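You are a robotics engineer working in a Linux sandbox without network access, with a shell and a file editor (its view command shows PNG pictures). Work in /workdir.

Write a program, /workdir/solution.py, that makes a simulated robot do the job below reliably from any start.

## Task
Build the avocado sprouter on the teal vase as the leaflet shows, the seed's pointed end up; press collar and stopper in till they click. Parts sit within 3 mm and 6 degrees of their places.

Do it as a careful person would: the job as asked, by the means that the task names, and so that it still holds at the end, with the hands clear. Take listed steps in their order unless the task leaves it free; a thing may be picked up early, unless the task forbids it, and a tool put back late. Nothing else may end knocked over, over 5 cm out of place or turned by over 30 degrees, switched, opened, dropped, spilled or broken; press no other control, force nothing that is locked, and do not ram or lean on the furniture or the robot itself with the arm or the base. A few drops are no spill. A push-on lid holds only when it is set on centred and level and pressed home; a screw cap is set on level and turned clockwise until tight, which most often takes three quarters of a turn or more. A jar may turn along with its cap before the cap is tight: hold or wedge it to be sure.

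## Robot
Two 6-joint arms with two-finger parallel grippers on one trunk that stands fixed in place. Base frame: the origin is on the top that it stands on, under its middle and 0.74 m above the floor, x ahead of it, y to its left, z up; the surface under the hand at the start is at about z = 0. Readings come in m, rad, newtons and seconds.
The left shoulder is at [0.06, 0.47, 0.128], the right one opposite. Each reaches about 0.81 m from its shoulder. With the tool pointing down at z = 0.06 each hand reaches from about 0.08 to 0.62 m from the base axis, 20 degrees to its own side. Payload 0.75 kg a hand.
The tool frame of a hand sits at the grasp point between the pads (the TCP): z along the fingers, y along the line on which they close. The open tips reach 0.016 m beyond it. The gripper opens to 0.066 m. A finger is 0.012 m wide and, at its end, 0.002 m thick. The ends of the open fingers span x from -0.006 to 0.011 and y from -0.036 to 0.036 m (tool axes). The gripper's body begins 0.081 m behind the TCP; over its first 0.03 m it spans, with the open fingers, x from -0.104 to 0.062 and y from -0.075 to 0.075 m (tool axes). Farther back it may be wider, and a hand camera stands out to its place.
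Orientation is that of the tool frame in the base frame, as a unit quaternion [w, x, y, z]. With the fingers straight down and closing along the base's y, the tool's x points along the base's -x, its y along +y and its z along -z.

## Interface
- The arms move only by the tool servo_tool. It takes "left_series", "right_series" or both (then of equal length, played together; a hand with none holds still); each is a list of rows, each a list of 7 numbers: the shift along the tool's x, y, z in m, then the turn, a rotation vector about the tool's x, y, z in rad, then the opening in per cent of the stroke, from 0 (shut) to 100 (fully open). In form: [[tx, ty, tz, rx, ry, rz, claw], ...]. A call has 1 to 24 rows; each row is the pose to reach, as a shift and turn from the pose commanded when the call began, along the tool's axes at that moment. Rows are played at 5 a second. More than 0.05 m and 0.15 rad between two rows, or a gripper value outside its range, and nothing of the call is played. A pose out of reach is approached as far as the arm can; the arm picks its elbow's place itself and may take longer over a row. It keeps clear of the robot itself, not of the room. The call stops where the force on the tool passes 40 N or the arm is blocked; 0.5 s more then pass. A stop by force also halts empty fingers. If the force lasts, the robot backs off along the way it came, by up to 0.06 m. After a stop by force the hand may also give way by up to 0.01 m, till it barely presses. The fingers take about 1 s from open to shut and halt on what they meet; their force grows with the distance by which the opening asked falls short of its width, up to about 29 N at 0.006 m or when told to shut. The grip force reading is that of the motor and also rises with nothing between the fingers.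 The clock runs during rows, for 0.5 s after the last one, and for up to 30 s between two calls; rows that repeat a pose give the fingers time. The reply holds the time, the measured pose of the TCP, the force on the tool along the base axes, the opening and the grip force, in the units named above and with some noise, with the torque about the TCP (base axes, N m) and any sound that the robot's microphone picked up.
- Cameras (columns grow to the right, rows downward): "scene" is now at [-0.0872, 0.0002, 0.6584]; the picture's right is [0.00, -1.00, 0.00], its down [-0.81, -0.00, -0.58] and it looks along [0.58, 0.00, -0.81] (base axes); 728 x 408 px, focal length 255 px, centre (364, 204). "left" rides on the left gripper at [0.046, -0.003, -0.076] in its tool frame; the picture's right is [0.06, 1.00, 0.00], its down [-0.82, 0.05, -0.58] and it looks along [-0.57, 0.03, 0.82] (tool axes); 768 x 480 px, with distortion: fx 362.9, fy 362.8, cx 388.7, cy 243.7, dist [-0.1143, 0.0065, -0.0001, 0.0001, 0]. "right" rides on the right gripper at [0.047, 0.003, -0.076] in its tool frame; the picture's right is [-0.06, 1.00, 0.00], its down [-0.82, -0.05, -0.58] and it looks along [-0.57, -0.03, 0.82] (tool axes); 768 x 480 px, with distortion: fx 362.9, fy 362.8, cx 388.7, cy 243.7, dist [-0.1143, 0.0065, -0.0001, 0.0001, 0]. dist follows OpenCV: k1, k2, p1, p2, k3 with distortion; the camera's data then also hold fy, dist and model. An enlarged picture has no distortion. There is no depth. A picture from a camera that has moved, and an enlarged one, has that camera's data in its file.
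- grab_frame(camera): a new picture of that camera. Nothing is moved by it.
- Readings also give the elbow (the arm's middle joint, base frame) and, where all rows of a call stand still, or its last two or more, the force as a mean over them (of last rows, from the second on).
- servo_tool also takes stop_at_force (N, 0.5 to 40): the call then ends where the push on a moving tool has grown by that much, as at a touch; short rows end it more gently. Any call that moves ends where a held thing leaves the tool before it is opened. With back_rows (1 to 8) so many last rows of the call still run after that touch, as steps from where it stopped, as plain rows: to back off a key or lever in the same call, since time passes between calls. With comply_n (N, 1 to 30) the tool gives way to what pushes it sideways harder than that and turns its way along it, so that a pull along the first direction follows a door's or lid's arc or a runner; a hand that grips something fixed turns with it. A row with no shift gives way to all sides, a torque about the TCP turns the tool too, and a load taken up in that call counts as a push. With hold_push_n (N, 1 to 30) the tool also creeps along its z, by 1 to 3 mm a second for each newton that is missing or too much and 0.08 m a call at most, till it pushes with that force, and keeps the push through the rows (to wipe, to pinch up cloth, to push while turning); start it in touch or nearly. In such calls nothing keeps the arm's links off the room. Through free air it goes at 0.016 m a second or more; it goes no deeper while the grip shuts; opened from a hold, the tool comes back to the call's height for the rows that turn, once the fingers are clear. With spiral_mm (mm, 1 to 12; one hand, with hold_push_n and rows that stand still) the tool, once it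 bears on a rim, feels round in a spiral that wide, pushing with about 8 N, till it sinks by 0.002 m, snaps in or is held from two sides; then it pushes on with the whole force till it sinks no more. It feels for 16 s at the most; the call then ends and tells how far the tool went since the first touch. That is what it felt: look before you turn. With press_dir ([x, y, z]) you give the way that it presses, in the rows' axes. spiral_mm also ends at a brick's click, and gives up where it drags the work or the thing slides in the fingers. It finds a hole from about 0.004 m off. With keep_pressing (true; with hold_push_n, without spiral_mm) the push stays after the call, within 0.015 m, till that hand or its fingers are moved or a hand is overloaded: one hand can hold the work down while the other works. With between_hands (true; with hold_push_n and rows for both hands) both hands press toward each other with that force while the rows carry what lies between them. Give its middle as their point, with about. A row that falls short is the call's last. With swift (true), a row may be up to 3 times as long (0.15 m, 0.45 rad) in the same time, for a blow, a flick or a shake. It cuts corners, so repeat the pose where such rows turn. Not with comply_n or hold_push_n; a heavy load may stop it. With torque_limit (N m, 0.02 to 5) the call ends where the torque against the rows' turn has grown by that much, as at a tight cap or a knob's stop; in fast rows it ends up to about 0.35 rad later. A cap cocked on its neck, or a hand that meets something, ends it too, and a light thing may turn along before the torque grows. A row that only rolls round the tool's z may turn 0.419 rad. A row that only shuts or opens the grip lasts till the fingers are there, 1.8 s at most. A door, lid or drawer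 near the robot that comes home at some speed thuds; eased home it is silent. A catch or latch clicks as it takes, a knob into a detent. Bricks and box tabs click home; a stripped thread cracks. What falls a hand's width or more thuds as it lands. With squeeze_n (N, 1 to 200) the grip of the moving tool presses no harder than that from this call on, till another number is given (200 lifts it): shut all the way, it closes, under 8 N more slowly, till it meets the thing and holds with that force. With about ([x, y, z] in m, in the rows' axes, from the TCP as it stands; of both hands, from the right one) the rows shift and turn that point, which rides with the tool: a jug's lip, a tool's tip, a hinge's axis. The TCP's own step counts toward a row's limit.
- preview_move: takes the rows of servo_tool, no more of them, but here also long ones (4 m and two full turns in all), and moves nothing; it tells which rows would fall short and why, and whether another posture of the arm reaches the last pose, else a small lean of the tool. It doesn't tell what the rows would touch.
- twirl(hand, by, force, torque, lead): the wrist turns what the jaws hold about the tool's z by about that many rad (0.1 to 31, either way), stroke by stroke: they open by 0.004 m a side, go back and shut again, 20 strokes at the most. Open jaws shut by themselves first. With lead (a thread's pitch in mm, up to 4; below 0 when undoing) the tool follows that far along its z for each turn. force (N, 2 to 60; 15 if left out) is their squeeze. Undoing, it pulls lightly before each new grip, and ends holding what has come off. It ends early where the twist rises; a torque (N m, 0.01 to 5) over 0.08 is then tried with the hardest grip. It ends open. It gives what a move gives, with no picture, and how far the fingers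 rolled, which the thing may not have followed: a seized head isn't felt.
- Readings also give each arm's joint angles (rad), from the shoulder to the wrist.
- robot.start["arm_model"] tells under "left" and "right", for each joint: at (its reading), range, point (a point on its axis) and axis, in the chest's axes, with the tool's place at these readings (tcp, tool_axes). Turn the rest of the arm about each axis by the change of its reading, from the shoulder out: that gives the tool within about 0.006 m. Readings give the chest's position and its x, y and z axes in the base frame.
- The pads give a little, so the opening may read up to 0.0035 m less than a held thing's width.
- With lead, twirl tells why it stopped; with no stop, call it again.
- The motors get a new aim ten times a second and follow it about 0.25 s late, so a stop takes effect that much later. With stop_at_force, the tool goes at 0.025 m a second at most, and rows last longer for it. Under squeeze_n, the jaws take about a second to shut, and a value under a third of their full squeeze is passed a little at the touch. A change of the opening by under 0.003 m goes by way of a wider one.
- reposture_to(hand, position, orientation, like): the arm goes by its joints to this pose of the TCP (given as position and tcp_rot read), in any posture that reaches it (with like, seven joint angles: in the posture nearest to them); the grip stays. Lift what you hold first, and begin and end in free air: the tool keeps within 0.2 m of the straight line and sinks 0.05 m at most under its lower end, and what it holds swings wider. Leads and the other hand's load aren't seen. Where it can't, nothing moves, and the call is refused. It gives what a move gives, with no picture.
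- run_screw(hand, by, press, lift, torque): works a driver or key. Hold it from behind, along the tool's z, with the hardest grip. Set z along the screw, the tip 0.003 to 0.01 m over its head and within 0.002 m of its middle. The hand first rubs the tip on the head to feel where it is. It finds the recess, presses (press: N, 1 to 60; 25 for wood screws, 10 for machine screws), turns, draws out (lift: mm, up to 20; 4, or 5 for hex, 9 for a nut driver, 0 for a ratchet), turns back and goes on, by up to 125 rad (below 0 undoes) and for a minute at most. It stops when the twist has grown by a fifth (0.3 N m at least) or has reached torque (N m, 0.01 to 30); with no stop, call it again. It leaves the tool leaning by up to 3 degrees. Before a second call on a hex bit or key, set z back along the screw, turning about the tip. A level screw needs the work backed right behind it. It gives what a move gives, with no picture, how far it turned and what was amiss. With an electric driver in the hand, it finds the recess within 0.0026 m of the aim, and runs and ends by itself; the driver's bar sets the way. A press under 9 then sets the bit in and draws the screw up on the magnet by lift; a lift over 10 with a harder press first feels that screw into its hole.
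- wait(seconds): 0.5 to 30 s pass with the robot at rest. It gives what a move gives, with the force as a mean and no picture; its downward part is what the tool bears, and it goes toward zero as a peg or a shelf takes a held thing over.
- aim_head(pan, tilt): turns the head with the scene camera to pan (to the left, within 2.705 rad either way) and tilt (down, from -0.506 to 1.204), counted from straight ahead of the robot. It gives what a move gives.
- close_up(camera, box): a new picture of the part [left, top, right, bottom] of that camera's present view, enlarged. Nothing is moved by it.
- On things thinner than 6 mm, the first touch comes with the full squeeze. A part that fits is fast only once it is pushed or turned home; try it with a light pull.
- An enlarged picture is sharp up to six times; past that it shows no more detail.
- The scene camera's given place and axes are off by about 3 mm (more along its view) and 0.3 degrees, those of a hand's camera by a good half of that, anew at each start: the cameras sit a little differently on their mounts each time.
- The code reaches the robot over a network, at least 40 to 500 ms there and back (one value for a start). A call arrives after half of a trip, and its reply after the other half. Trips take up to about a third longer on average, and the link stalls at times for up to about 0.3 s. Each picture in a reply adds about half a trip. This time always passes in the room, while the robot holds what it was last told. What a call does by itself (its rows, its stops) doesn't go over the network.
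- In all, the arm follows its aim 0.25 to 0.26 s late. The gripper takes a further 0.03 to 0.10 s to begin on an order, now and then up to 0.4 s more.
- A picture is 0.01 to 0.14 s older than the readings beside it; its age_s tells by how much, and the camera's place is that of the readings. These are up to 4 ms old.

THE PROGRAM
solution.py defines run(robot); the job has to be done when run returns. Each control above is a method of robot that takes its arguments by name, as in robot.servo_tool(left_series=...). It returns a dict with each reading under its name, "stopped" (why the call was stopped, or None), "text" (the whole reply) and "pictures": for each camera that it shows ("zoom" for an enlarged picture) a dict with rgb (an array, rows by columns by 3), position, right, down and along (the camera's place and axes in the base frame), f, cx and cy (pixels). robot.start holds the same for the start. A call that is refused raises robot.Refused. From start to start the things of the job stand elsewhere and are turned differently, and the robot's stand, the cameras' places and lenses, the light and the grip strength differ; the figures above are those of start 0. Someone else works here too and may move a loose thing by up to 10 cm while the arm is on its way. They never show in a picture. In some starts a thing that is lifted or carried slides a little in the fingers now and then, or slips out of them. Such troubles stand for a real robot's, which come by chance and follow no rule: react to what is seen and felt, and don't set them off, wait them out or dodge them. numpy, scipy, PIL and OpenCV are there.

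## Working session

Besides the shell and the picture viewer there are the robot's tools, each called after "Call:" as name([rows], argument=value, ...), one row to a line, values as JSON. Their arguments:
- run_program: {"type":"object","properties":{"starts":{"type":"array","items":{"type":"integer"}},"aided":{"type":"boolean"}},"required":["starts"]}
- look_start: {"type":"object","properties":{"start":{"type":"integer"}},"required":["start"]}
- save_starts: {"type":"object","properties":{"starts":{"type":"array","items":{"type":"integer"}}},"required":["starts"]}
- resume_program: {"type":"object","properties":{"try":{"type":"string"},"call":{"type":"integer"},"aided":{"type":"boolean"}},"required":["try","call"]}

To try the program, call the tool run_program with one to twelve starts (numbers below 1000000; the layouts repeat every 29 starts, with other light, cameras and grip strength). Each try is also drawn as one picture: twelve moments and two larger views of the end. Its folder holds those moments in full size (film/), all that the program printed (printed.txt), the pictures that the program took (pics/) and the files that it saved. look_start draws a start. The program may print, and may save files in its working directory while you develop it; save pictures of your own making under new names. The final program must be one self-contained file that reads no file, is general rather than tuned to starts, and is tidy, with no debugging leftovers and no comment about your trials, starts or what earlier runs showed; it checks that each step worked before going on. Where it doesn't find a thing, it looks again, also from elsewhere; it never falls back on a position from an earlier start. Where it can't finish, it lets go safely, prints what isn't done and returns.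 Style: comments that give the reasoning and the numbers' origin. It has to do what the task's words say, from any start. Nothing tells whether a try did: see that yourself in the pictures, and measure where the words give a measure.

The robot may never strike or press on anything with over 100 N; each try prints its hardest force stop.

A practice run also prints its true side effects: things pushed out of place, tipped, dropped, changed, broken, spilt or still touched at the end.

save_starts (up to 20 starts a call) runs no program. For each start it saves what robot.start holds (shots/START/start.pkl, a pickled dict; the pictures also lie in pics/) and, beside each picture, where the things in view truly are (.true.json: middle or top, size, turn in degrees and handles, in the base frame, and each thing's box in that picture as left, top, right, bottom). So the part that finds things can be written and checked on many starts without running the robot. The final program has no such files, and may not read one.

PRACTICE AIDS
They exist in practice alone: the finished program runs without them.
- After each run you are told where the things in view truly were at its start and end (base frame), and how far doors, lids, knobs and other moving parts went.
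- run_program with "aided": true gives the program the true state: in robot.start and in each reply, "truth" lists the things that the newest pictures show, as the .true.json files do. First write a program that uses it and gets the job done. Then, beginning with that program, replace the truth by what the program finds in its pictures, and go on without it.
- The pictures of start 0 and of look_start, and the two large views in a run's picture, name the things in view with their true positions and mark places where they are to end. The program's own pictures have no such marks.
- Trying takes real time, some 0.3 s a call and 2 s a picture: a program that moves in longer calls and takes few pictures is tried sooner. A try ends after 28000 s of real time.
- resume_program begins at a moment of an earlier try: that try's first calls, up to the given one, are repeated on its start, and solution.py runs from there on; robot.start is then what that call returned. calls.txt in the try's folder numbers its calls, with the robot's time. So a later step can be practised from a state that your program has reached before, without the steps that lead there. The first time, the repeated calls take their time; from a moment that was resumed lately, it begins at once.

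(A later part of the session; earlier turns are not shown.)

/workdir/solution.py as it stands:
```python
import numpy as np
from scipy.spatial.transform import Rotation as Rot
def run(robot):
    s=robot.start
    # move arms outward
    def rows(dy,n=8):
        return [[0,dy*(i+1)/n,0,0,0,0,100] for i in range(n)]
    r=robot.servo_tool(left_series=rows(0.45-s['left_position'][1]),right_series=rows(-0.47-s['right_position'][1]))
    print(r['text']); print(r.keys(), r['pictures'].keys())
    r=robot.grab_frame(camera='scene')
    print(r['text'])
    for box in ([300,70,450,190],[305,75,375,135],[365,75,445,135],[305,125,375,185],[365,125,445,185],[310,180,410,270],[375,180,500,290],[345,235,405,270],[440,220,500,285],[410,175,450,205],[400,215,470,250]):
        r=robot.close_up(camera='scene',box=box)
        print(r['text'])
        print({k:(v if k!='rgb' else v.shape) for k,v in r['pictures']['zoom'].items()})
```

Call:
run_program(starts=[0])

```text
start 0: the program ran to its end; ended at 3 s after 13 calls; force stops 0; side effects: none; picture: runs/004_start0/film.png
truly, at the start (base frame, m): sprouting vase middle [0.332, 0.074, 0.056], turned 119.0 degrees; seed cradle middle [0.438, -0.219, 0.01], turned 23.0 degrees; avocado seed middle [0.149, -0.231, 0.022], turned 28.0 degrees; glass dome middle [0.244, -0.322, 0.042], turned -26.0 degrees; cork collar middle [0.215, 0.005, 0.011], turned 158.0 degrees; vent stopper middle [0.2, -0.082, 0.013], turned -94.0 degrees; sprouter parts tray middle [0.322, -0.17, 0.007], turned -90.0 degrees; sprouter leaflet middle [0.592, -0.034, 0.133], turned -86.0 degrees
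truly, at the end (base frame, m): sprouting vase middle [0.332, 0.074, 0.056], turned 119.0 degrees; seed cradle middle [0.438, -0.219, 0.01], turned 23.0 degrees; avocado seed middle [0.149, -0.231, 0.022], turned 28.0 degrees; glass dome middle [0.244, -0.322, 0.042], turned -26.0 degrees; cork collar middle [0.215, 0.005, 0.011], turned 158.0 degrees; vent stopper middle [0.2, -0.082, 0.013], turned -94.0 degrees; sprouter parts tray middle [0.322, -0.17, 0.007], turned -90.0 degrees
an f, cx and cy of its own
{'position': array([-8.720e-02,  2.000e-04,  6.584e-01]), 'right': array([ 0.0028, -1.    ,  0.    ]), 'down': array([-0.8129, -0.0023, -0.5823]), 'along': array([ 0.5823,  0.0016, -0.8129]), 'f': 1731.8, 'cx': 527.2, 'cy': 537.2, 'age_s': 0.021, 'rgb': (408, 728, 3)}
6.80 times; it has an f, cx and cy of its own
{'position': array([-8.720e-02,  2.000e-04,  6.584e-01]), 'right': array([ 0.0028, -1.    ,  0.    ]), 'down': array([-0.8129, -0.0023, -0.5823]), 'along': array([ 0.5823,  0.0016, -0.8129]), 'f': 1731.8, 'cx': 85.2, 'cy': 537.2, 'age_s': 0.021, 'rgb': (408, 728, 3)}
4.53 times; it has an f, cx and cy of its own
{'position': array([-8.720e-02,  2.000e-04,  6.584e-01]), 'right': array([ 0.0028, -1.    ,  0.    ]), 'down': array([-0.8129, -0.0023, -0.5823]), 'along': array([ 0.5823,  0.0016, -0.8129]), 'f': 1154.5, 'cx': 382.1, 'cy': 108.8, 'age_s': 0.031, 'rgb': (408, 728, 3)}
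3.71 times; it has an f, cx and cy of its own
{'position': array([-8.720e-02,  2.000e-04,  6.584e-01]), 'right': array([ 0.0028, -1.    ,  0.    ]), 'down': array([-0.8129, -0.0023, -0.5823]), 'along': array([ 0.5823,  0.0016, -0.8129]), 'f': 944.6, 'cx': 91.4, 'cy': 89.0, 'age_s': 0.03, 'rgb': (408, 728, 3)}
11.66 times; it has an f, cx and cy of its own
{'position': array([-8.720e-02,  2.000e-04,  6.584e-01]), 'right': array([ 0.0028, -1.    ,  0.    ]), 'down': array([-0.8129, -0.0023, -0.5823]), 'along': array([ 0.5823,  0.0016, -0.8129]), 'f': 2968.8, 'cx': 235.8, 'cy': -361.4, 'age_s': 0.03, 'rgb': (408, 728, 3)}
6.28 times; it has an f, cx and cy of its own
{'position': array([-8.720e-02,  2.000e-04,  6.584e-01]), 'right': array([ 0.0028, -1.    ,  0.    ]), 'down': array([-0.8129, -0.0023, -0.5823]), 'along': array([ 0.5823,  0.0016, -0.8129]), 'f': 1598.6, 'cx': -301.4, 'cy': -100.4, 'age_s': 0.03, 'rgb': (408, 728, 3)}
13.60 times; it has an f, cx and cy of its own
{'position': array([-8.720e-02,  2.000e-04,  6.584e-01]), 'right': array([ 0.0028, -1.    ,  0.    ]), 'down': array([-0.8129, -0.0023, -0.5823]), 'along': array([ 0.5823,  0.0016, -0.8129]), 'f': 3463.6, 'cx': -533.6, 'cy': 394.4, 'age_s': 0.03, 'rgb': (408, 728, 3)}
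10.40 times; it has an f, cx and cy of its own
{'position': array([-8.720e-02,  2.000e-04,  6.584e-01]), 'right': array([ 0.0028, -1.    ,  0.    ]), 'down': array([-0.8129, -0.0023, -0.5823]), 'along': array([ 0.5823,  0.0016, -0.8129]), 'f': 2648.7, 'cx': -374.4, 'cy': -92.4, 'age_s': 0.03, 'rgb': (408, 728, 3)}
```

```bash
cd /workdir; ls -R runs/004_start0; head -40 runs/004_start0/printed.txt; cat runs/004_start0/calls.txt
cat > mont.py <<'E'
import sys,cv2,numpy as np
def mont(files,out,cols=2,scale=1.0,label=True):
    ims=[cv2.imread(f) if isinstance(f,str) else f for f in files]
    h=max(i.shape[0] for i in ims); w=max(i.shape[1] for i in ims)
    rows=(len(ims)+cols-1)//cols
    M=np.zeros((rows*h,cols*w,3),np.uint8)
    for k,i in enumerate(ims):
        i=i.copy()
        if label and isinstance(files[k],str): cv2.putText(i,'/'.join(files[k].split('/')[-3:]),(3,int(14/min(scale,1))),0,0.45/min(scale,1),(0,255,255),max(1,int(1/scale)))
        M[k//cols*h:k//cols*h+i.shape[0],k%cols*w:k%cols*w+i.shape[1]]=i
    if scale!=1: M=cv2.resize(M,None,fx=scale,fy=scale,interpolation=cv2.INTER_AREA if scale<1 else cv2.INTER_CUBIC)
    cv2.imwrite(out,M)
if __name__=='__main__':
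    mont(sys.argv[4:],sys.argv[1],int(sys.argv[2]),float(sys.argv[3]))
E
mkdir -p /tmp/v; ls runs/004_start0/pics/*.png
```

```text
runs/004_start0:
calls.txt
film
film.png
pics
printed.txt
solution.py

runs/004_start0/film:
00_0s.png
01_0s.png
02_0s.png
03_2s.png
04_2s.png
05_2s.png
06_2s.png
07_2s.png
08_2s.png
09_3s.png
10_3s.png
11_3s.png

runs/004_start0/pics:
000_left.json
000_left.png
000_right.json
000_right.png
000_scene.json
000_scene.png
002_scene.json
002_scene.png
003_zoom.json
003_zoom.png
004_zoom.json
004_zoom.png
005_zoom.json
005_zoom.png
006_zoom.json
006_zoom.png
007_zoom.json
007_zoom.png
008_zoom.json
008_zoom.png
009_zoom.json
009_zoom.png
010_zoom.json
010_zoom.png
011_zoom.json
011_zoom.png
012_zoom.json
012_zoom.png
013_zoom.json
013_zoom.png
clock: 2.2
left_position: [0.2745, 0.4505, 0.2879]
left_tcp_rot: [-0.004, 0.001, 1.0, 0.0]
left_wrist_force: [4.3, 0.4, 1.9]
left_ft_torque: [0.07, -0.22, 0.02]
left_grip_width: 0.0657
left_gripper_force: 0.0
left_joint angles: [0.091, -0.449, 0.0, 1.806, 0.0, 1.792, 0.087]
left_elbow: [-0.0151, 0.4783, 0.4228]
right_position: [0.3203, -0.4705, 0.24]
right_tcp_rot: [-0.008, -0.002, 1.0, 0.002]
right_wrist_force: [5.4, -0.4, 2.8]
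right_ft_torque: [0.0, -0.11, 0.0]
right_grip_width: 0.0658
right_gripper_force: 0.1
right_joint angles: [-0.005, -0.314, 0.0, 1.859, 0.005, 1.614, -0.01]
right_elbow: [0.0286, -0.472, 0.4328]
left joints allow a turn about the tool's z of: [3.142, -2.967]
right joints allow a turn about the tool's z of: [2.967, -2.967]
chest position: [-0.0001, -0.0, 0.128]
chest axes: [[1.0, 0.0, 0.0], [0.0, 1.0, 0.0], [0.0, 0.0, 1.0]]
head pan, tilt: [0.003, 0.949]
dict_keys(['stopped', 'text', 'clock', 'left_position', 'left_tcp_rot', 'left_wrist_force', 'left_ft_torque', 'left_grip_width', 'left_gripper_force', 'left_joint angles', 'left_elbow', 'right_position', 'right_tcp_rot', 'right_wrist_force', 'right_ft_torque', 'right_grip_width', 'right_gripper_force', 'right_joint angles', 'right_elbow', "left joints allow a turn about the tool's z of", "right joints allow a turn about the tool's z of", 'chest position', 'chest axes', 'head pan, tilt', 'pictures']) dict_keys([])
taken
3.40 times; it has an f, cx and cy of its own
{'position': array([-8.720e-02,  2.000e-04,  6.584e-01]), 'right': array([ 0.0028, -1.    ,  0.    ]), 'down': array([-0.8129, -0.0023, -0.5823]), 'along': array([ 0.5823,  0.0016, -0.8129]), 'f': 865.9, 'cx': 326.6, 'cy': 455.6, 'age_s': 0.031, 'rgb': (408, 728, 3)}
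6.80 times; it has an f, cx and cy of its own
{'position': array([-8.720e-02,  2.000e-04,  6.584e-01]), 'right': array([ 0.0028, -1.    ,  0.    ]), 'down': array([-0.8129, -0.0023, -0.5823]), 'along': array([ 0.5823,  0.0016, -0.8129]), 'f': 1731.8, 'cx': 527.2, 'cy': 877.2, 'age_s': 0.031, 'rgb': (408, 728, 3)}
6.80 times; it has an f, cx and cy of its own
{'position': array([-8.720e-02,  2.000e-04,  6.584e-01]), 'right': array([ 0.0028, -1.    ,  0.    ]), 'down': array([-0.8129, -0.0023, -0.5823]), 'along': array([ 0.5823,  0.0016, -0.8129]), 'f': 1731.8, 'cx': 85.2, 'cy': 877.2, 'age_s': 0.031, 'rgb': (408, 728, 3)}
6.80 times; it has an f, cx and cy of its own
{'position': array([-8.720e-02,  2.000e-04,  6.584e-01]), 'right': array([ 0.0028, -1.    ,  0.    ]), 'down': array([-0.8129, -0.0023, -0.5823]), 'along': array([ 0.5823,  0.0016, -0.8129]), 'f': 1731.8, 'cx': 527.2, 'cy': 537.2, 'age_s': 0.021, 'rgb': (408, 728, 3)}
6.80 times; it has an f, cx and cy of its own
{'position': array([-8.720e-02,  2.000e-04,  6.584e-01]), 'right': array([ 0.0028, -1.    ,  0.    ]), 'down': array([-0.8129, -0.0023, -0.5823]), 'along': array([ 0.5823,  0.0016, -0.8129]), 'f': 1731.8, 'cx': 85.2, 'cy': 537.2, 'age_s': 0.021, 'rgb': (408, 728, 3)}
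4.53 times; it has an f, cx and cy of its own
{'position': array([-8.720e-02,  2.000e-04,  6.584e-01]), 'right': array([ 0.0028, -1.    ,  0.    ]), 'down': array([-0.8129, -0.0023, -0.5823]), 'along': array([ 0.5823,  0.0016, -0.8129]), 'f': 1154.5, 'cx': 382.1, 'cy': 108.8, 'age_s': 0.031, 'rgb': (408, 728, 3)}
3.71 times; it has an f, cx and cy of its own
{'position': array([-8.720e-02,  2.000e-04,  6.584e-01]), 'right': array([ 0.0028, -1.    ,  0.    ]), 'down': array([-0.8129, -0.0023, -0.5823]), 'along': array([ 0.5823,  0.0016, -0.8129]), 'f': 944.6, 'cx': 91.4, 'cy': 89.0, 'age_s': 0.03, 'rgb': (408, 728, 3)}
11.66 times; it has an f, cx and cy of its own
{'position': array([-8.720e-02,  2.000e-04,  6.584e-01]), 'right': array([ 0.0028, -1.    ,  0.    ]), 'down': array([-0.8129, -0.0023, -0.5823]), 'along': array([ 0.5823,  0.0016, -0.8129]), 'f': 2968.8, 'cx': 235.8, 'cy': -361.4, 'age_s': 0.03, 'rgb': (408, 728, 3)}
1 2.2 s servo_tool
2 2.3 s grab_frame
3 2.4 s close_up
4 2.5 s close_up
5 2.6 s close_up
6 2.7 s close_up
7 2.8 s close_up
8 2.9 s close_up
9 3.0 s close_up
10 3.1 s close_up
11 3.2 s close_up
12 3.3 s close_up
13 3.4 s close_up
runs/004_start0/pics/000_left.png
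runs/004_start0/pics/000_right.png
runs/004_start0/pics/000_scene.png
runs/004_start0/pics/002_scene.png
runs/004_start0/pics/003_zoom.png
runs/004_start0/pics/004_zoom.png
runs/004_start0/pics/005_zoom.png
runs/004_start0/pics/006_zoom.png
runs/004_start0/pics/007_zoom.png
runs/004_start0/pics/008_zoom.png
runs/004_start0/pics/009_zoom.png
runs/004_start0/pics/010_zoom.png
runs/004_start0/pics/011_zoom.png
runs/004_start0/pics/012_zoom.png
runs/004_start0/pics/013_zoom.png
```

```bash
cd /workdir; P=runs/004_start0/pics; python3 mont.py /tmp/v/a.png 2 1 $P/004_zoom.png $P/005_zoom.png $P/006_zoom.png $P/007_zoom.png; python3 mont.py /tmp/v/b.png 2 1 $P/008_zoom.png $P/009_zoom.png $P/01[0-3]_zoom.png
```

```text
(no output)
```

View /tmp/v/a.png

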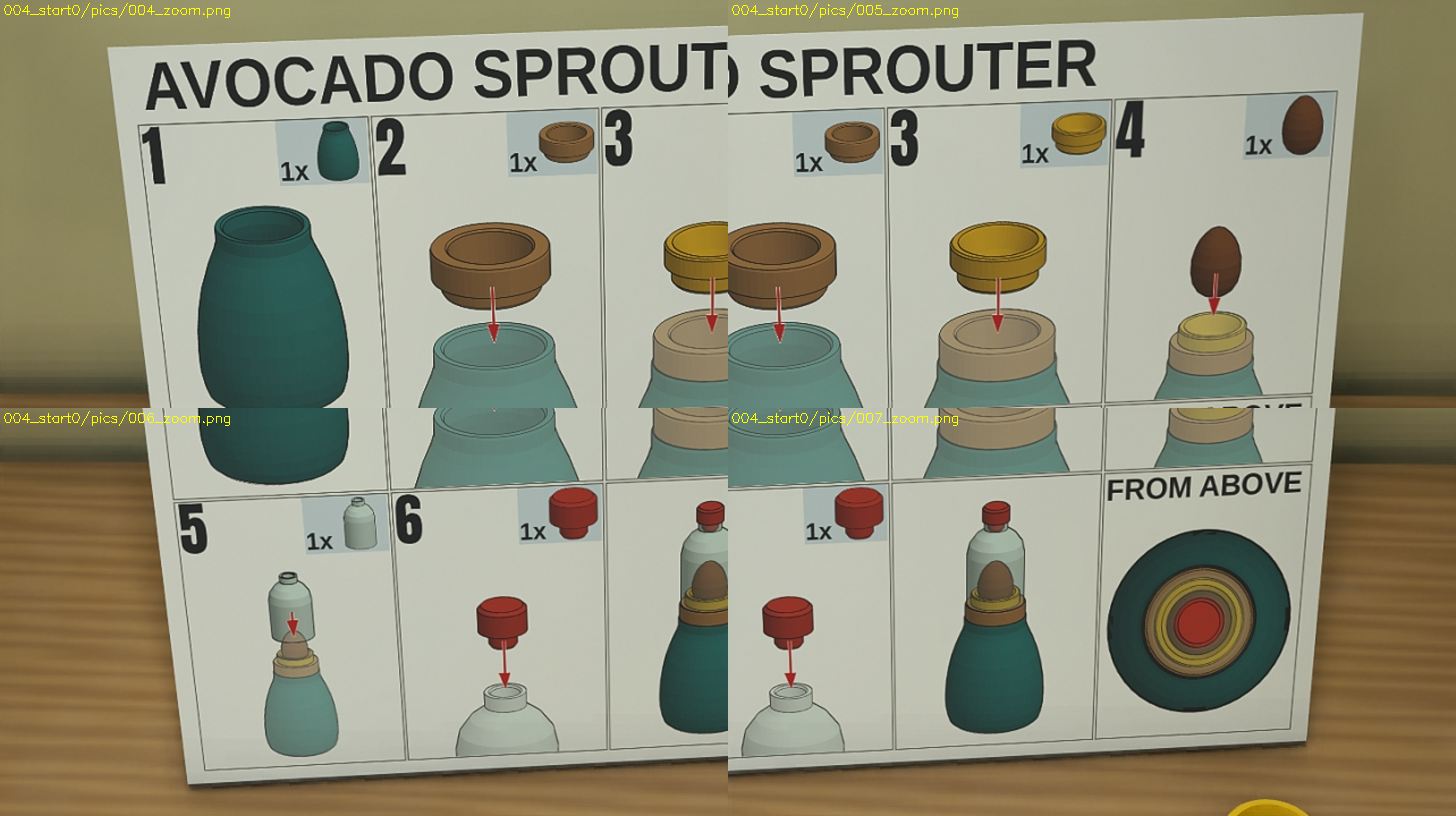

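View /tmp/v/b.png

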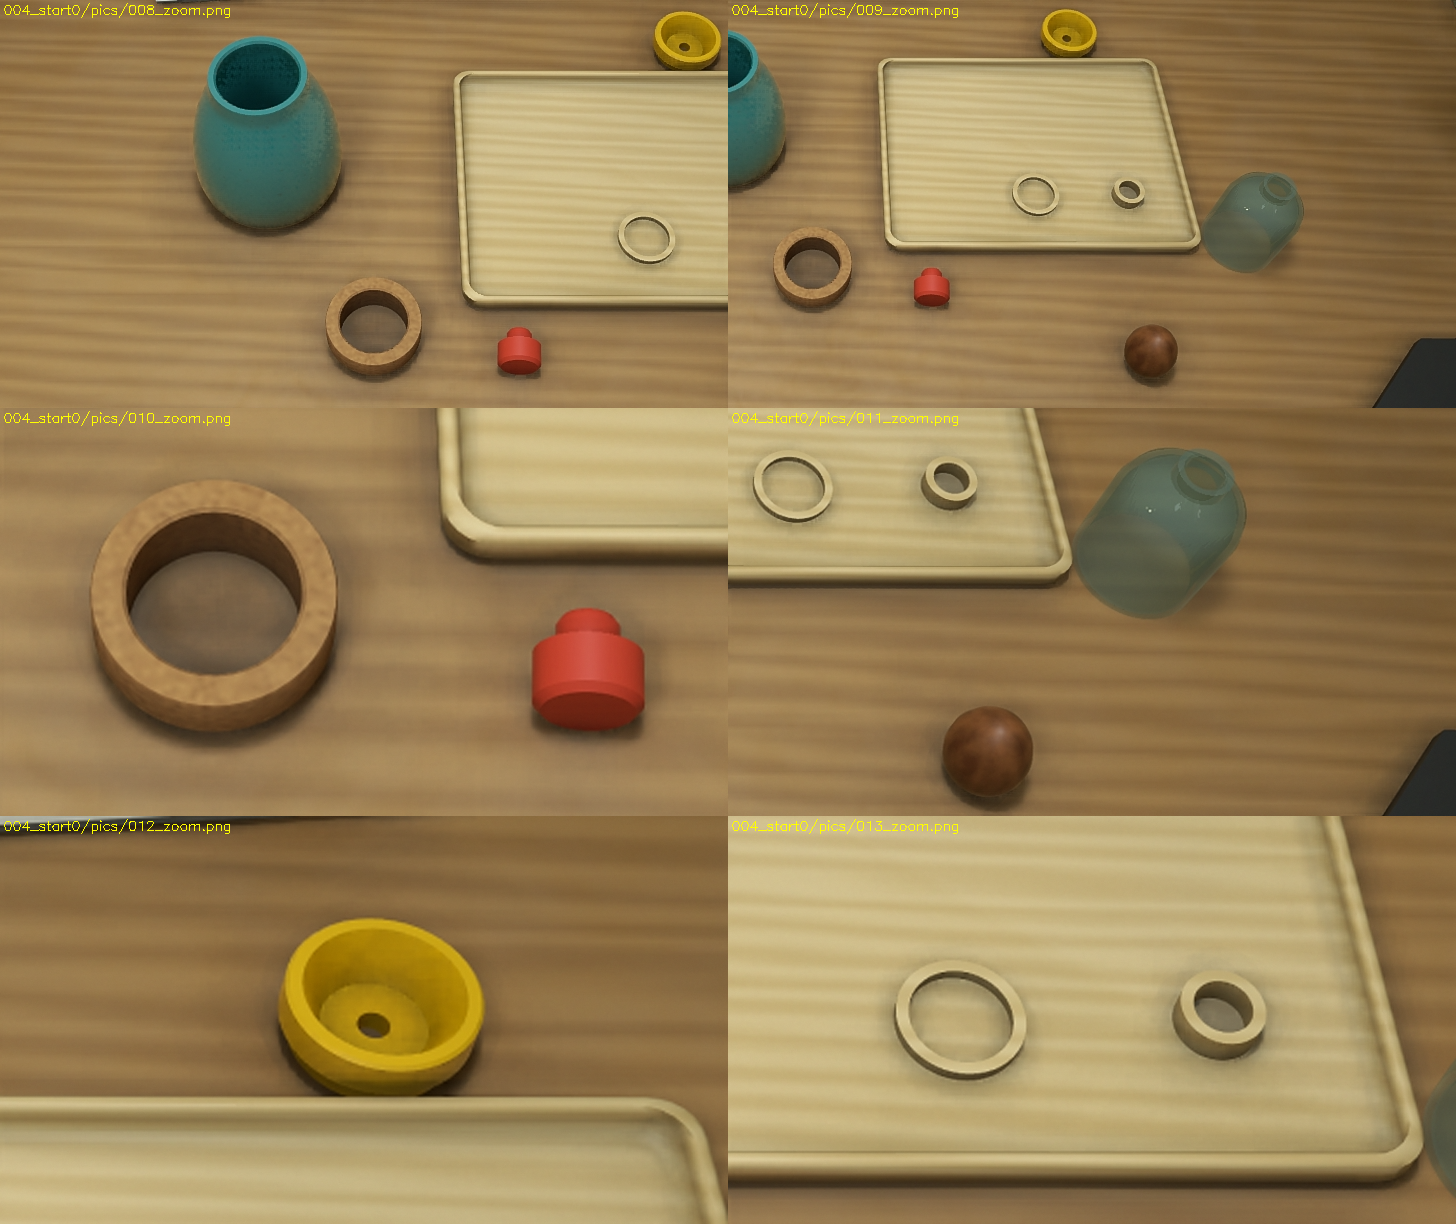

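```bash
cd /workdir; python3 mont.py /tmp/v/a.png 3 0.8 $(for i in 1 2 3 4 5 6 7 8 9 10 11 12 13 14 15; do echo shots/$i/pics/000_scene.png; done);  python3 mont.py /tmp/v/b.png 3 0.8 $(for i in $(seq 16 28); do echo shots/$i/pics/000_scene.png; done)
```

```text
(no output)
```

View /tmp/v/a.png

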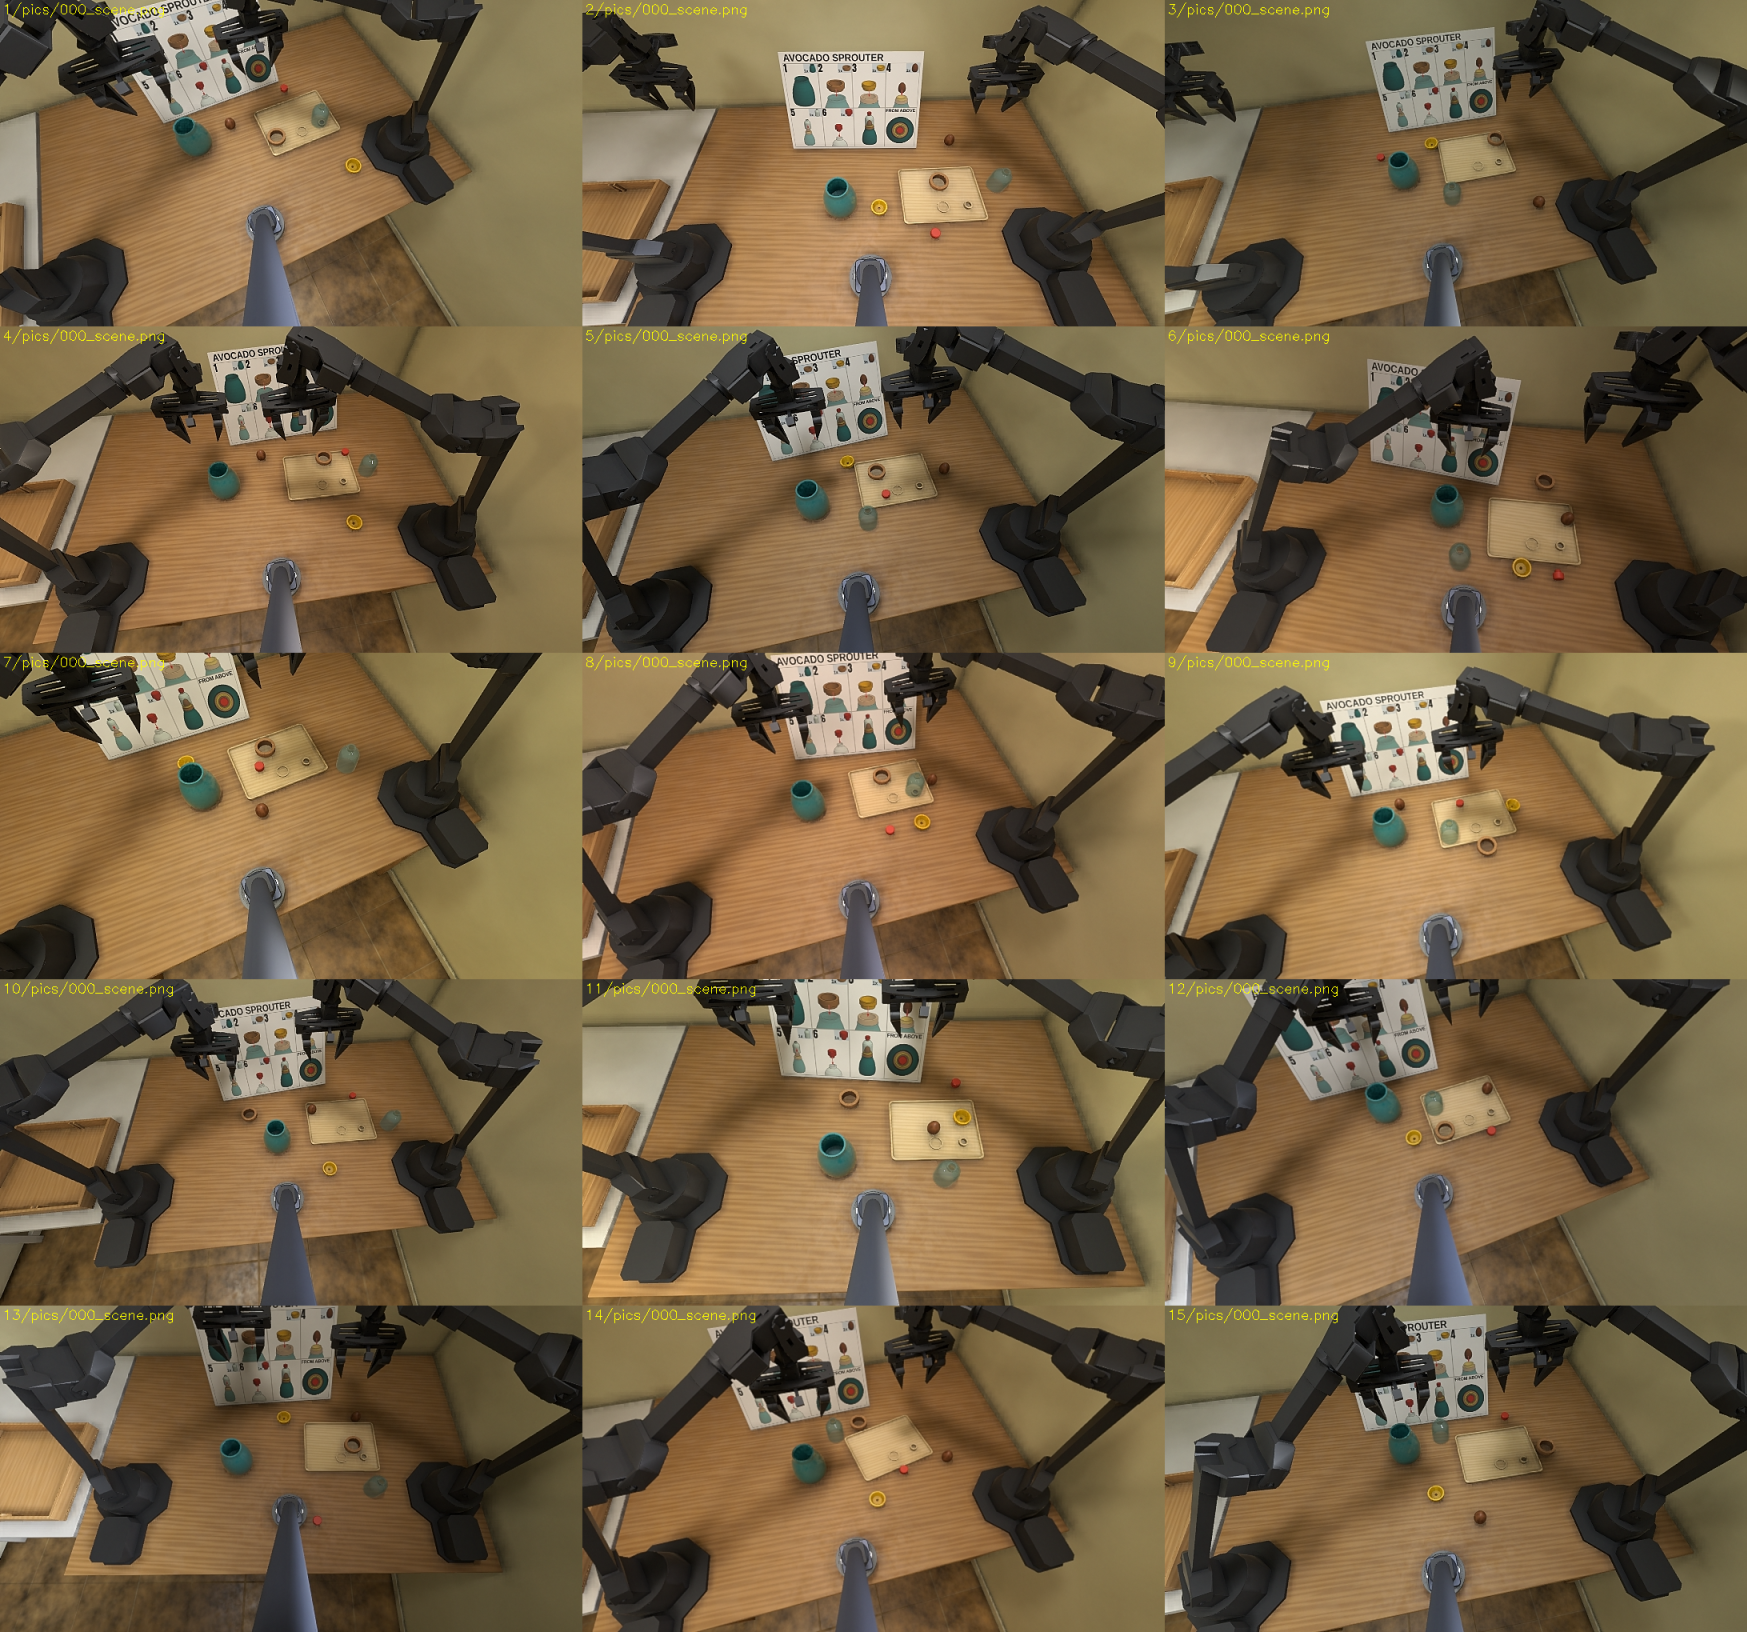

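View /tmp/v/b.png

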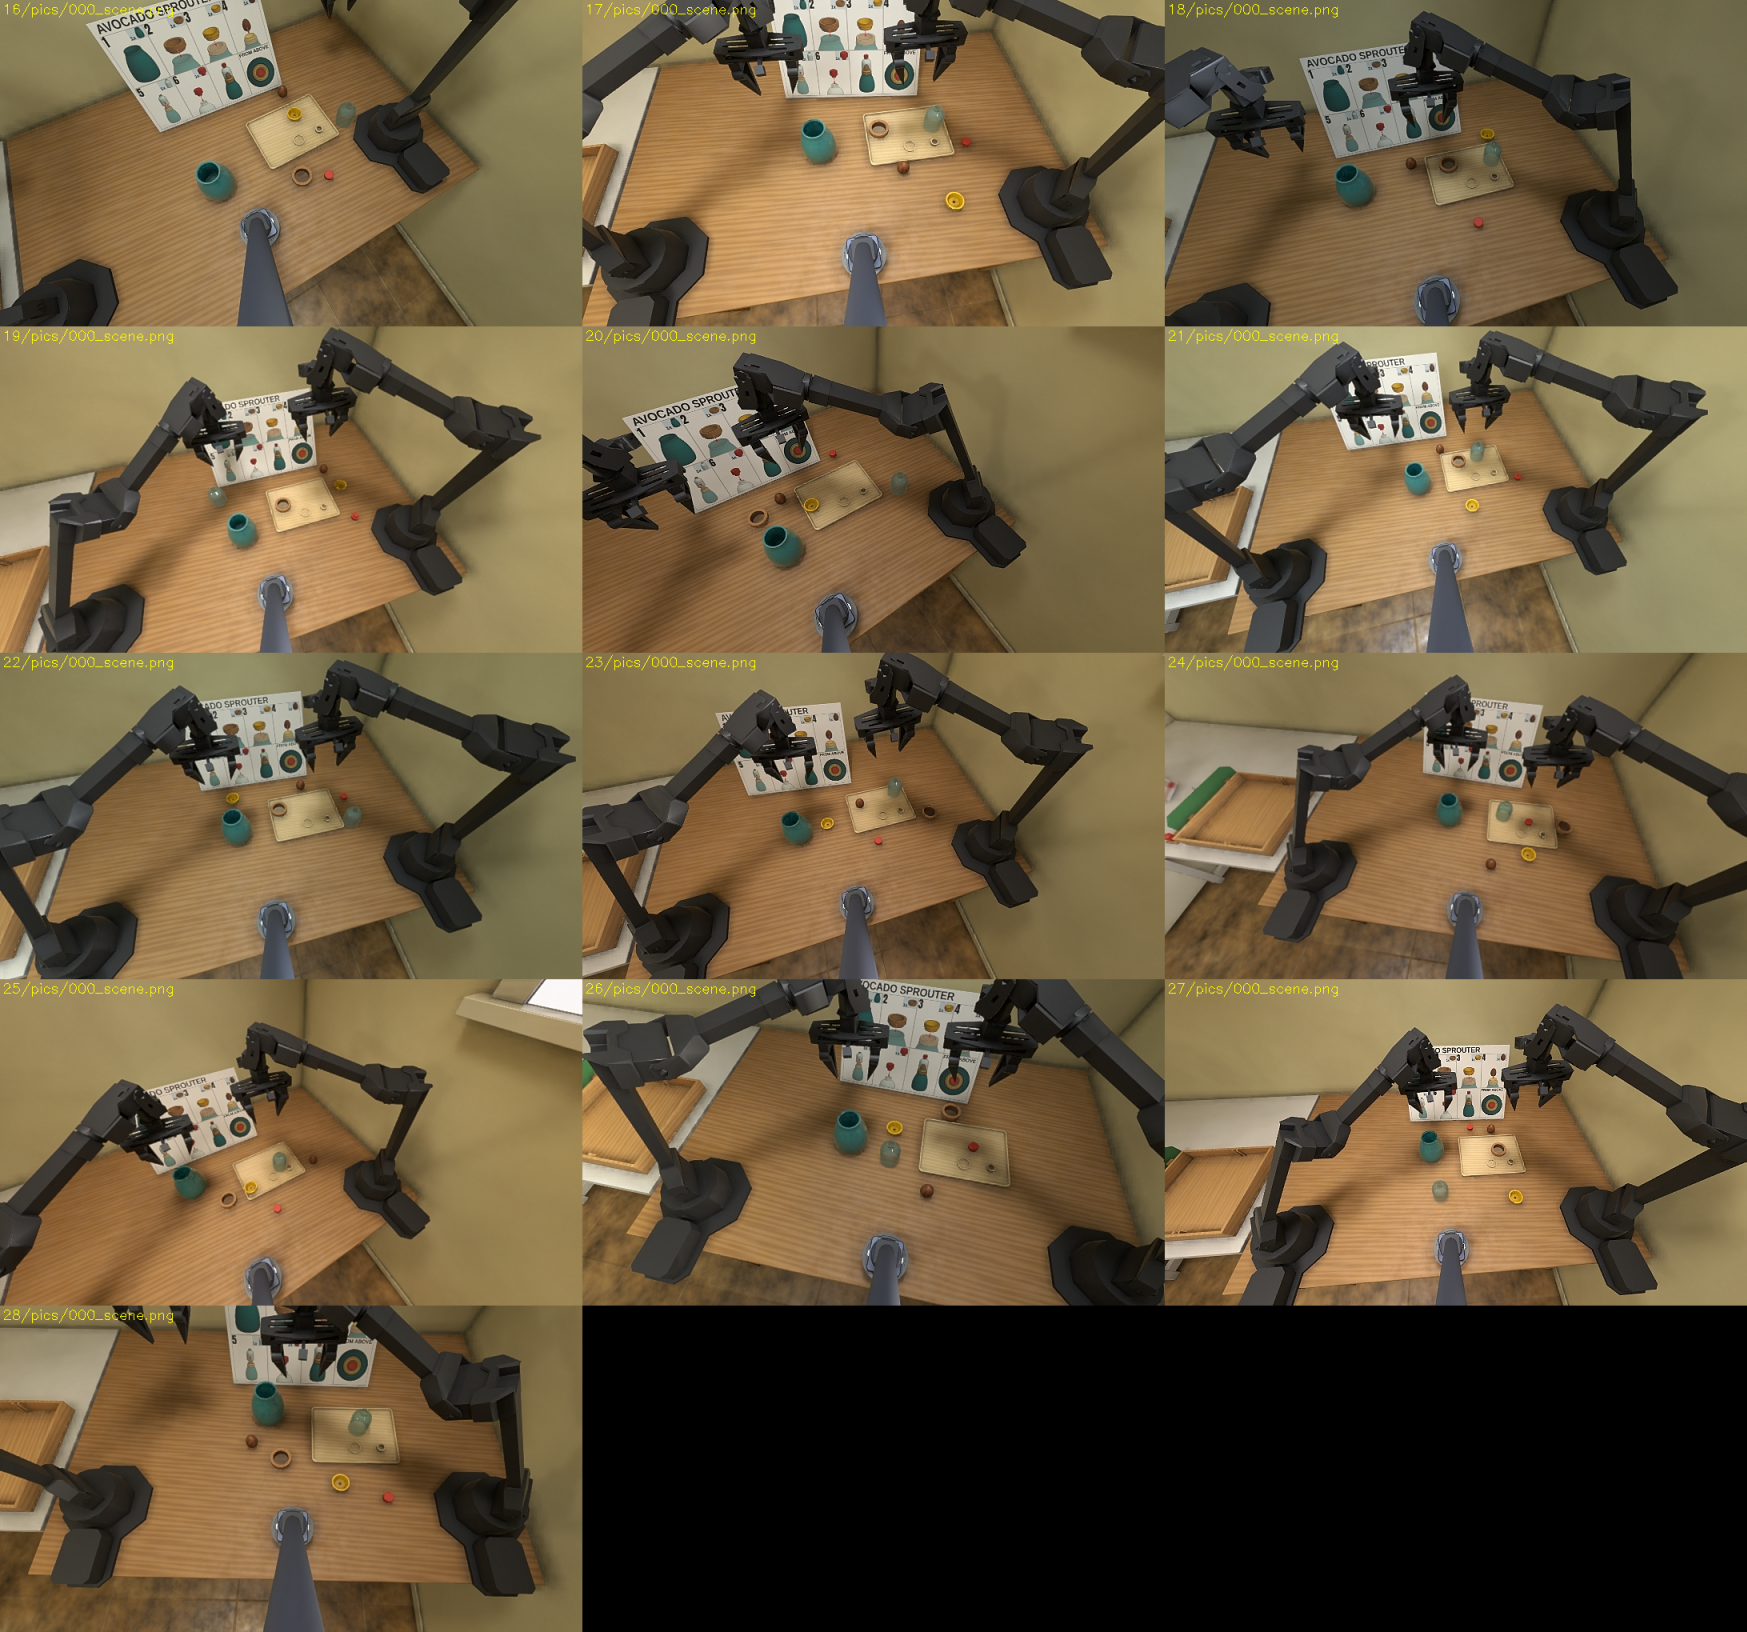

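View /workdir/runs/004_start0/film.png

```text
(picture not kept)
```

```bash
cd /workdir; mkdir -p dev; cat > dev/base0.py <<'E'
import numpy as np, pickle, time, os
from scipy.spatial.transform import Rotation as Rot
def quat(q): return Rot.from_quat([q[1],q[2],q[3],q[0]]).as_matrix()
DOWN=np.diag([-1.,1,-1])
def down(yaw=0,pitch=0,roll=0): return Rot.from_euler('z',yaw,degrees=True).as_matrix()@DOWN@Rot.from_euler('yx',[pitch,roll],degrees=True).as_matrix()
class A:
    def __init__(s,robot,side):
        s.r=robot; s.side=side; s.last=robot.start; s.cp=s.p.copy(); s.cR=s.R.copy(); s.claw=100
    p=property(lambda s:np.array(s.last[s.side+'_position']))
    R=property(lambda s:quat(s.last[s.side+'_tcp_rot']))
    q=property(lambda s:np.array(s.last[s.side+'_joint angles']))
    F=property(lambda s:np.array(s.last[s.side+'_wrist_force']))
    def go(s,p,R=None,claw=None,step=0.03,hold=0,**kw):
        p=np.array(p,float); R=s.cR if R is None else R
        if claw is not None: s.claw=claw
        n=int(max(1,np.ceil(np.linalg.norm(p-s.cp)/step),np.ceil(Rot.from_matrix(s.cR.T@R).magnitude()/0.12)))
        while n>0:
            d=s.cR.T@(p-s.cp); w=Rot.from_matrix(s.cR.T@R).as_rotvec()
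            m=min(n,24-hold)
            rows=[[*(d*(i+1)/n),*(w*(i+1)/n),s.claw] for i in range(m)]
            if m==n: rows+=[rows[-1]]*hold
            s.last=s.r.servo_tool(**{s.side+'_series':[[float(v) for v in r] for r in rows]},**kw)
            s.cp=s.cp+s.cR@d*m/n; s.cR=s.cR@Rot.from_rotvec(w*m/n).as_matrix(); n-=m
            if s.last['stopped']: print('STOP',s.last['stopped']); break
        return s.last
    def show(s,t=''):
        print(t,'cmd',np.round(s.cp*1e3,1),'err',np.round((s.p-s.cp)*1e3,1),'rot',np.round(np.degrees(Rot.from_matrix(s.R@s.cR.T).as_rotvec()),2),'F',s.F,'q',s.q)
E
cat > dev/e1.py <<'E'
def run(robot):
    print(os.getcwd(), os.path.exists('/workdir/dev'))
    L=A(robot,'left'); Rr=A(robot,'right'); log=[]
    def pic(cam,box=None,arm=None):
        r=robot.close_up(camera=cam,box=box) if box else robot.grab_frame(camera=cam)
        log.append(dict(cam=cam,pic=list(r['pictures'].values())[0],truth=r.get('truth'),read={k:v for k,v in (arm or Rr).last.items() if k not in('pictures','truth')},cp=(arm or Rr).cp,cR=(arm or Rr).cR))
        return r
    L.go([0.3,0.45,0.3],down()); Rr.go([0.33,-0.47,0.3],down())
    r=robot.aim_head(pan=-0.25,tilt=1.05); print(r['text'],r['pictures'].keys())
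    r=pic('scene'); print(r.keys()); print(r.get('truth'))
    for cx in (240,480):
        for cy in (140,270):
            r=pic('scene',[cx-125,cy-70,cx+125,cy+70])
    print(r.get('truth'))
    print(robot.preview_move(right_series=[[0,0.5,0,0,0,0,100],[0,0.9,0,0,0,0,100]]))
    for p,y,pi,ro in [([.3,-.25,.2],0,0,0),([.3,-.25,.1],0,0,0),([.3,-.2,.06],50,0,0),([.3,-.2,.15],100,0,0),([.3,-.2,.15],-50,0,0),([.2,-.15,.12],0,0,0),([.2,-.15,.12],60,0,0),([.2,-.15,.12],60,30,0),([.2,-.15,.12],60,-30,0),([.25,-.15,.15],60,0,25),([.25,-.15,.15],60,0,-25),([.21,0,.18],60,0,0),([.332,.074,.2],60,0,0),([.332,.074,.27],60,0,0),([.332,.074,.2],0,0,0),([.332,.074,.2],120,0,0),([.332,.074,.18],60,0,0)]:
        Rr.go(p,down(y,pi,ro),hold=2); Rr.show(); pic('right')
    for ax in range(3):
        for d in [1]*8+[-1]*12+[1]*4:
            p=Rr.cp.copy(); p[ax]+=d*0.0015; Rr.go(p,hold=1); Rr.show('ax%d'%ax)
            if len(log)%1==0: pic('right')
    pickle.dump((robot.start,log),open('log.pkl','wb'))
E
cat dev/base0.py dev/e1.py > solution.py
```

```text
(no output)
```

Call:
run_program(starts=[0], aided=true)

```text
start 0: the program ran to its end; ended at 131 s after 187 calls; force stops 0; side effects: none; picture: runs/005_start0/film.png
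truly, at the start (base frame, m): sprouting vase middle [0.332, 0.074, 0.056], turned 119.0 degrees; seed cradle middle [0.438, -0.219, 0.01], turned 23.0 degrees; avocado seed middle [0.149, -0.231, 0.022], turned 28.0 degrees; glass dome middle [0.244, -0.322, 0.042], turned -26.0 degrees; cork collar middle [0.215, 0.005, 0.011], turned 158.0 degrees; vent stopper middle [0.2, -0.082, 0.013], turned -94.0 degrees; sprouter parts tray middle [0.322, -0.17, 0.007], turned -90.0 degrees; sprouter leaflet middle [0.592, -0.034, 0.133], turned -86.0 degrees
truly, at the end (base frame, m): sprouting vase middle [0.332, 0.074, 0.056], turned 119.0 degrees; seed cradle middle [0.438, -0.219, 0.01], turned 23.0 degrees; avocado seed middle [0.149, -0.231, 0.022], turned 28.0 degrees; glass dome middle [0.244, -0.322, 0.042], turned -26.0 degrees; cork collar middle [0.215, 0.005, 0.011], turned 158.0 degrees; vent stopper middle [0.2, -0.082, 0.013], turned -94.0 degrees; sprouter parts tray middle [0.322, -0.17, 0.007], turned -90.0 degrees; sprouter leaflet middle [0.592, -0.034, 0.133], turned -86.0 degrees
.735  0.     0.827 -0.009  1.581  0.136]
ax2 cmd [332.  74. 192.] err [-64.1 -40.2 -76.8] rot [-0.28 -0.43 -0.1 ] F [ -3.8 -10.1  -1.5] q [ 1.182  0.735  0.     0.822 -0.009  1.587  0.136]
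ax2 cmd [332.   74.  190.5] err [-64.1 -40.  -75.3] rot [-0.28 -0.43 -0.1 ] F [-1.9 -5.6 -1. ] q [ 1.182  0.735  0.     0.822 -0.009  1.587  0.136]
ax2 cmd [332.  74. 189.] err [-63.6 -39.8 -75.2] rot [-0.13 -0.47 -0.1 ] F [1.7 5.2 2.7] q [ 1.182  0.735  0.     0.826 -0.009  1.581  0.136]
ax2 cmd [332.   74.  187.5] err [-63.6 -39.5 -74. ] rot [-0.07 -0.57 -0.1 ] F [0.2 1.2 2.1] q [ 1.182  0.737  0.     0.826 -0.009  1.58   0.136]
ax2 cmd [332.  74. 186.] err [-63.5 -38.8 -73.8] rot [ 0.03 -0.51 -0.1 ] F [1.2 3.2 2.2] q [ 1.182  0.737  0.     0.829 -0.009  1.571  0.136]
ax2 cmd [332.   74.  184.5] err [-63.6 -39.2 -75.3] rot [ 0.09 -0.61 -0.1 ] F [2.  3.5 2. ] q [ 1.182  0.737  0.     0.838 -0.009  1.564  0.136]
ax2 cmd [332.  74. 183.] err [-63.7 -39.4 -75.5] rot [-0.13 -0.47 -0.1 ] F [1.8 4.4 2.1] q [ 1.182  0.737  0.     0.843 -0.009  1.56   0.136]
ax2 cmd [332.   74.  181.5] err [-63.9 -39.9 -77.1] rot [-0.28 -0.43 -0.1 ] F [1.7 5.8 2.2] q [ 1.182  0.737  0.     0.853 -0.009  1.553  0.136]
ax2 cmd [332.  74. 180.] err [-63.8 -39.8 -76.6] rot [-0.13 -0.47  0.  ] F [2.9 5.6 2.2] q [ 1.183  0.737  0.     0.857 -0.009  1.548  0.136]
ax2 cmd [332.   74.  178.5] err [-63.7 -39.5 -75.4] rot [-0.13 -0.47  0.  ] F [0.8 3.1 1.7] q [ 1.183  0.737  0.     0.857 -0.009  1.546  0.136]
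ax2 cmd [332.  74. 177.] err [-63.5 -38.8 -74.6] rot [ 0.03 -0.51  0.  ] F [1.  3.9 2.3] q [ 1.183  0.738  0.     0.86  -0.009  1.539  0.136]
ax2 cmd [332.   74.  175.5] err [-63.7 -39.2 -75. ] rot [-0.07 -0.57  0.  ] F [2.  3.4 3.4] q [ 1.183  0.738  0.     0.866 -0.009  1.538  0.136]
ax2 cmd [332.  74. 174.] err [-64.  -39.7 -77.1] rot [-0.28 -0.43  0.  ] F [2.1 5.4 1.5] q [ 1.183  0.738  0.     0.876 -0.009  1.529  0.136]
ax2 cmd [332.   74.  175.5] err [-64.  -39.9 -78.7] rot [-0.28 -0.43  0.  ] F [-0.5 -2.9 -1.5] q [ 1.183  0.738  0.     0.878 -0.009  1.529  0.136]
ax2 cmd [332.  74. 177.] err [-64.  -40.2 -80.1] rot [-0.34 -0.33  0.  ] F [-0.8 -4.1 -0.9] q [ 1.183  0.738  0.     0.876 -0.009  1.531  0.136]
ax2 cmd [332.   74.  178.5] err [-64.5 -40.7 -79.7] rot [-0.44 -0.39  0.  ] F [-2.9 -7.4 -2. ] q [ 1.183  0.738  0.     0.871 -0.009  1.539  0.136]
ax2 cmd [332.  74. 180.] err [-64.5 -40.9 -80.9] rot [-0.5  -0.29  0.  ] F [-2.2 -7.  -1.7] q [ 1.183  0.738  0.     0.871 -0.009  1.541  0.136]
```

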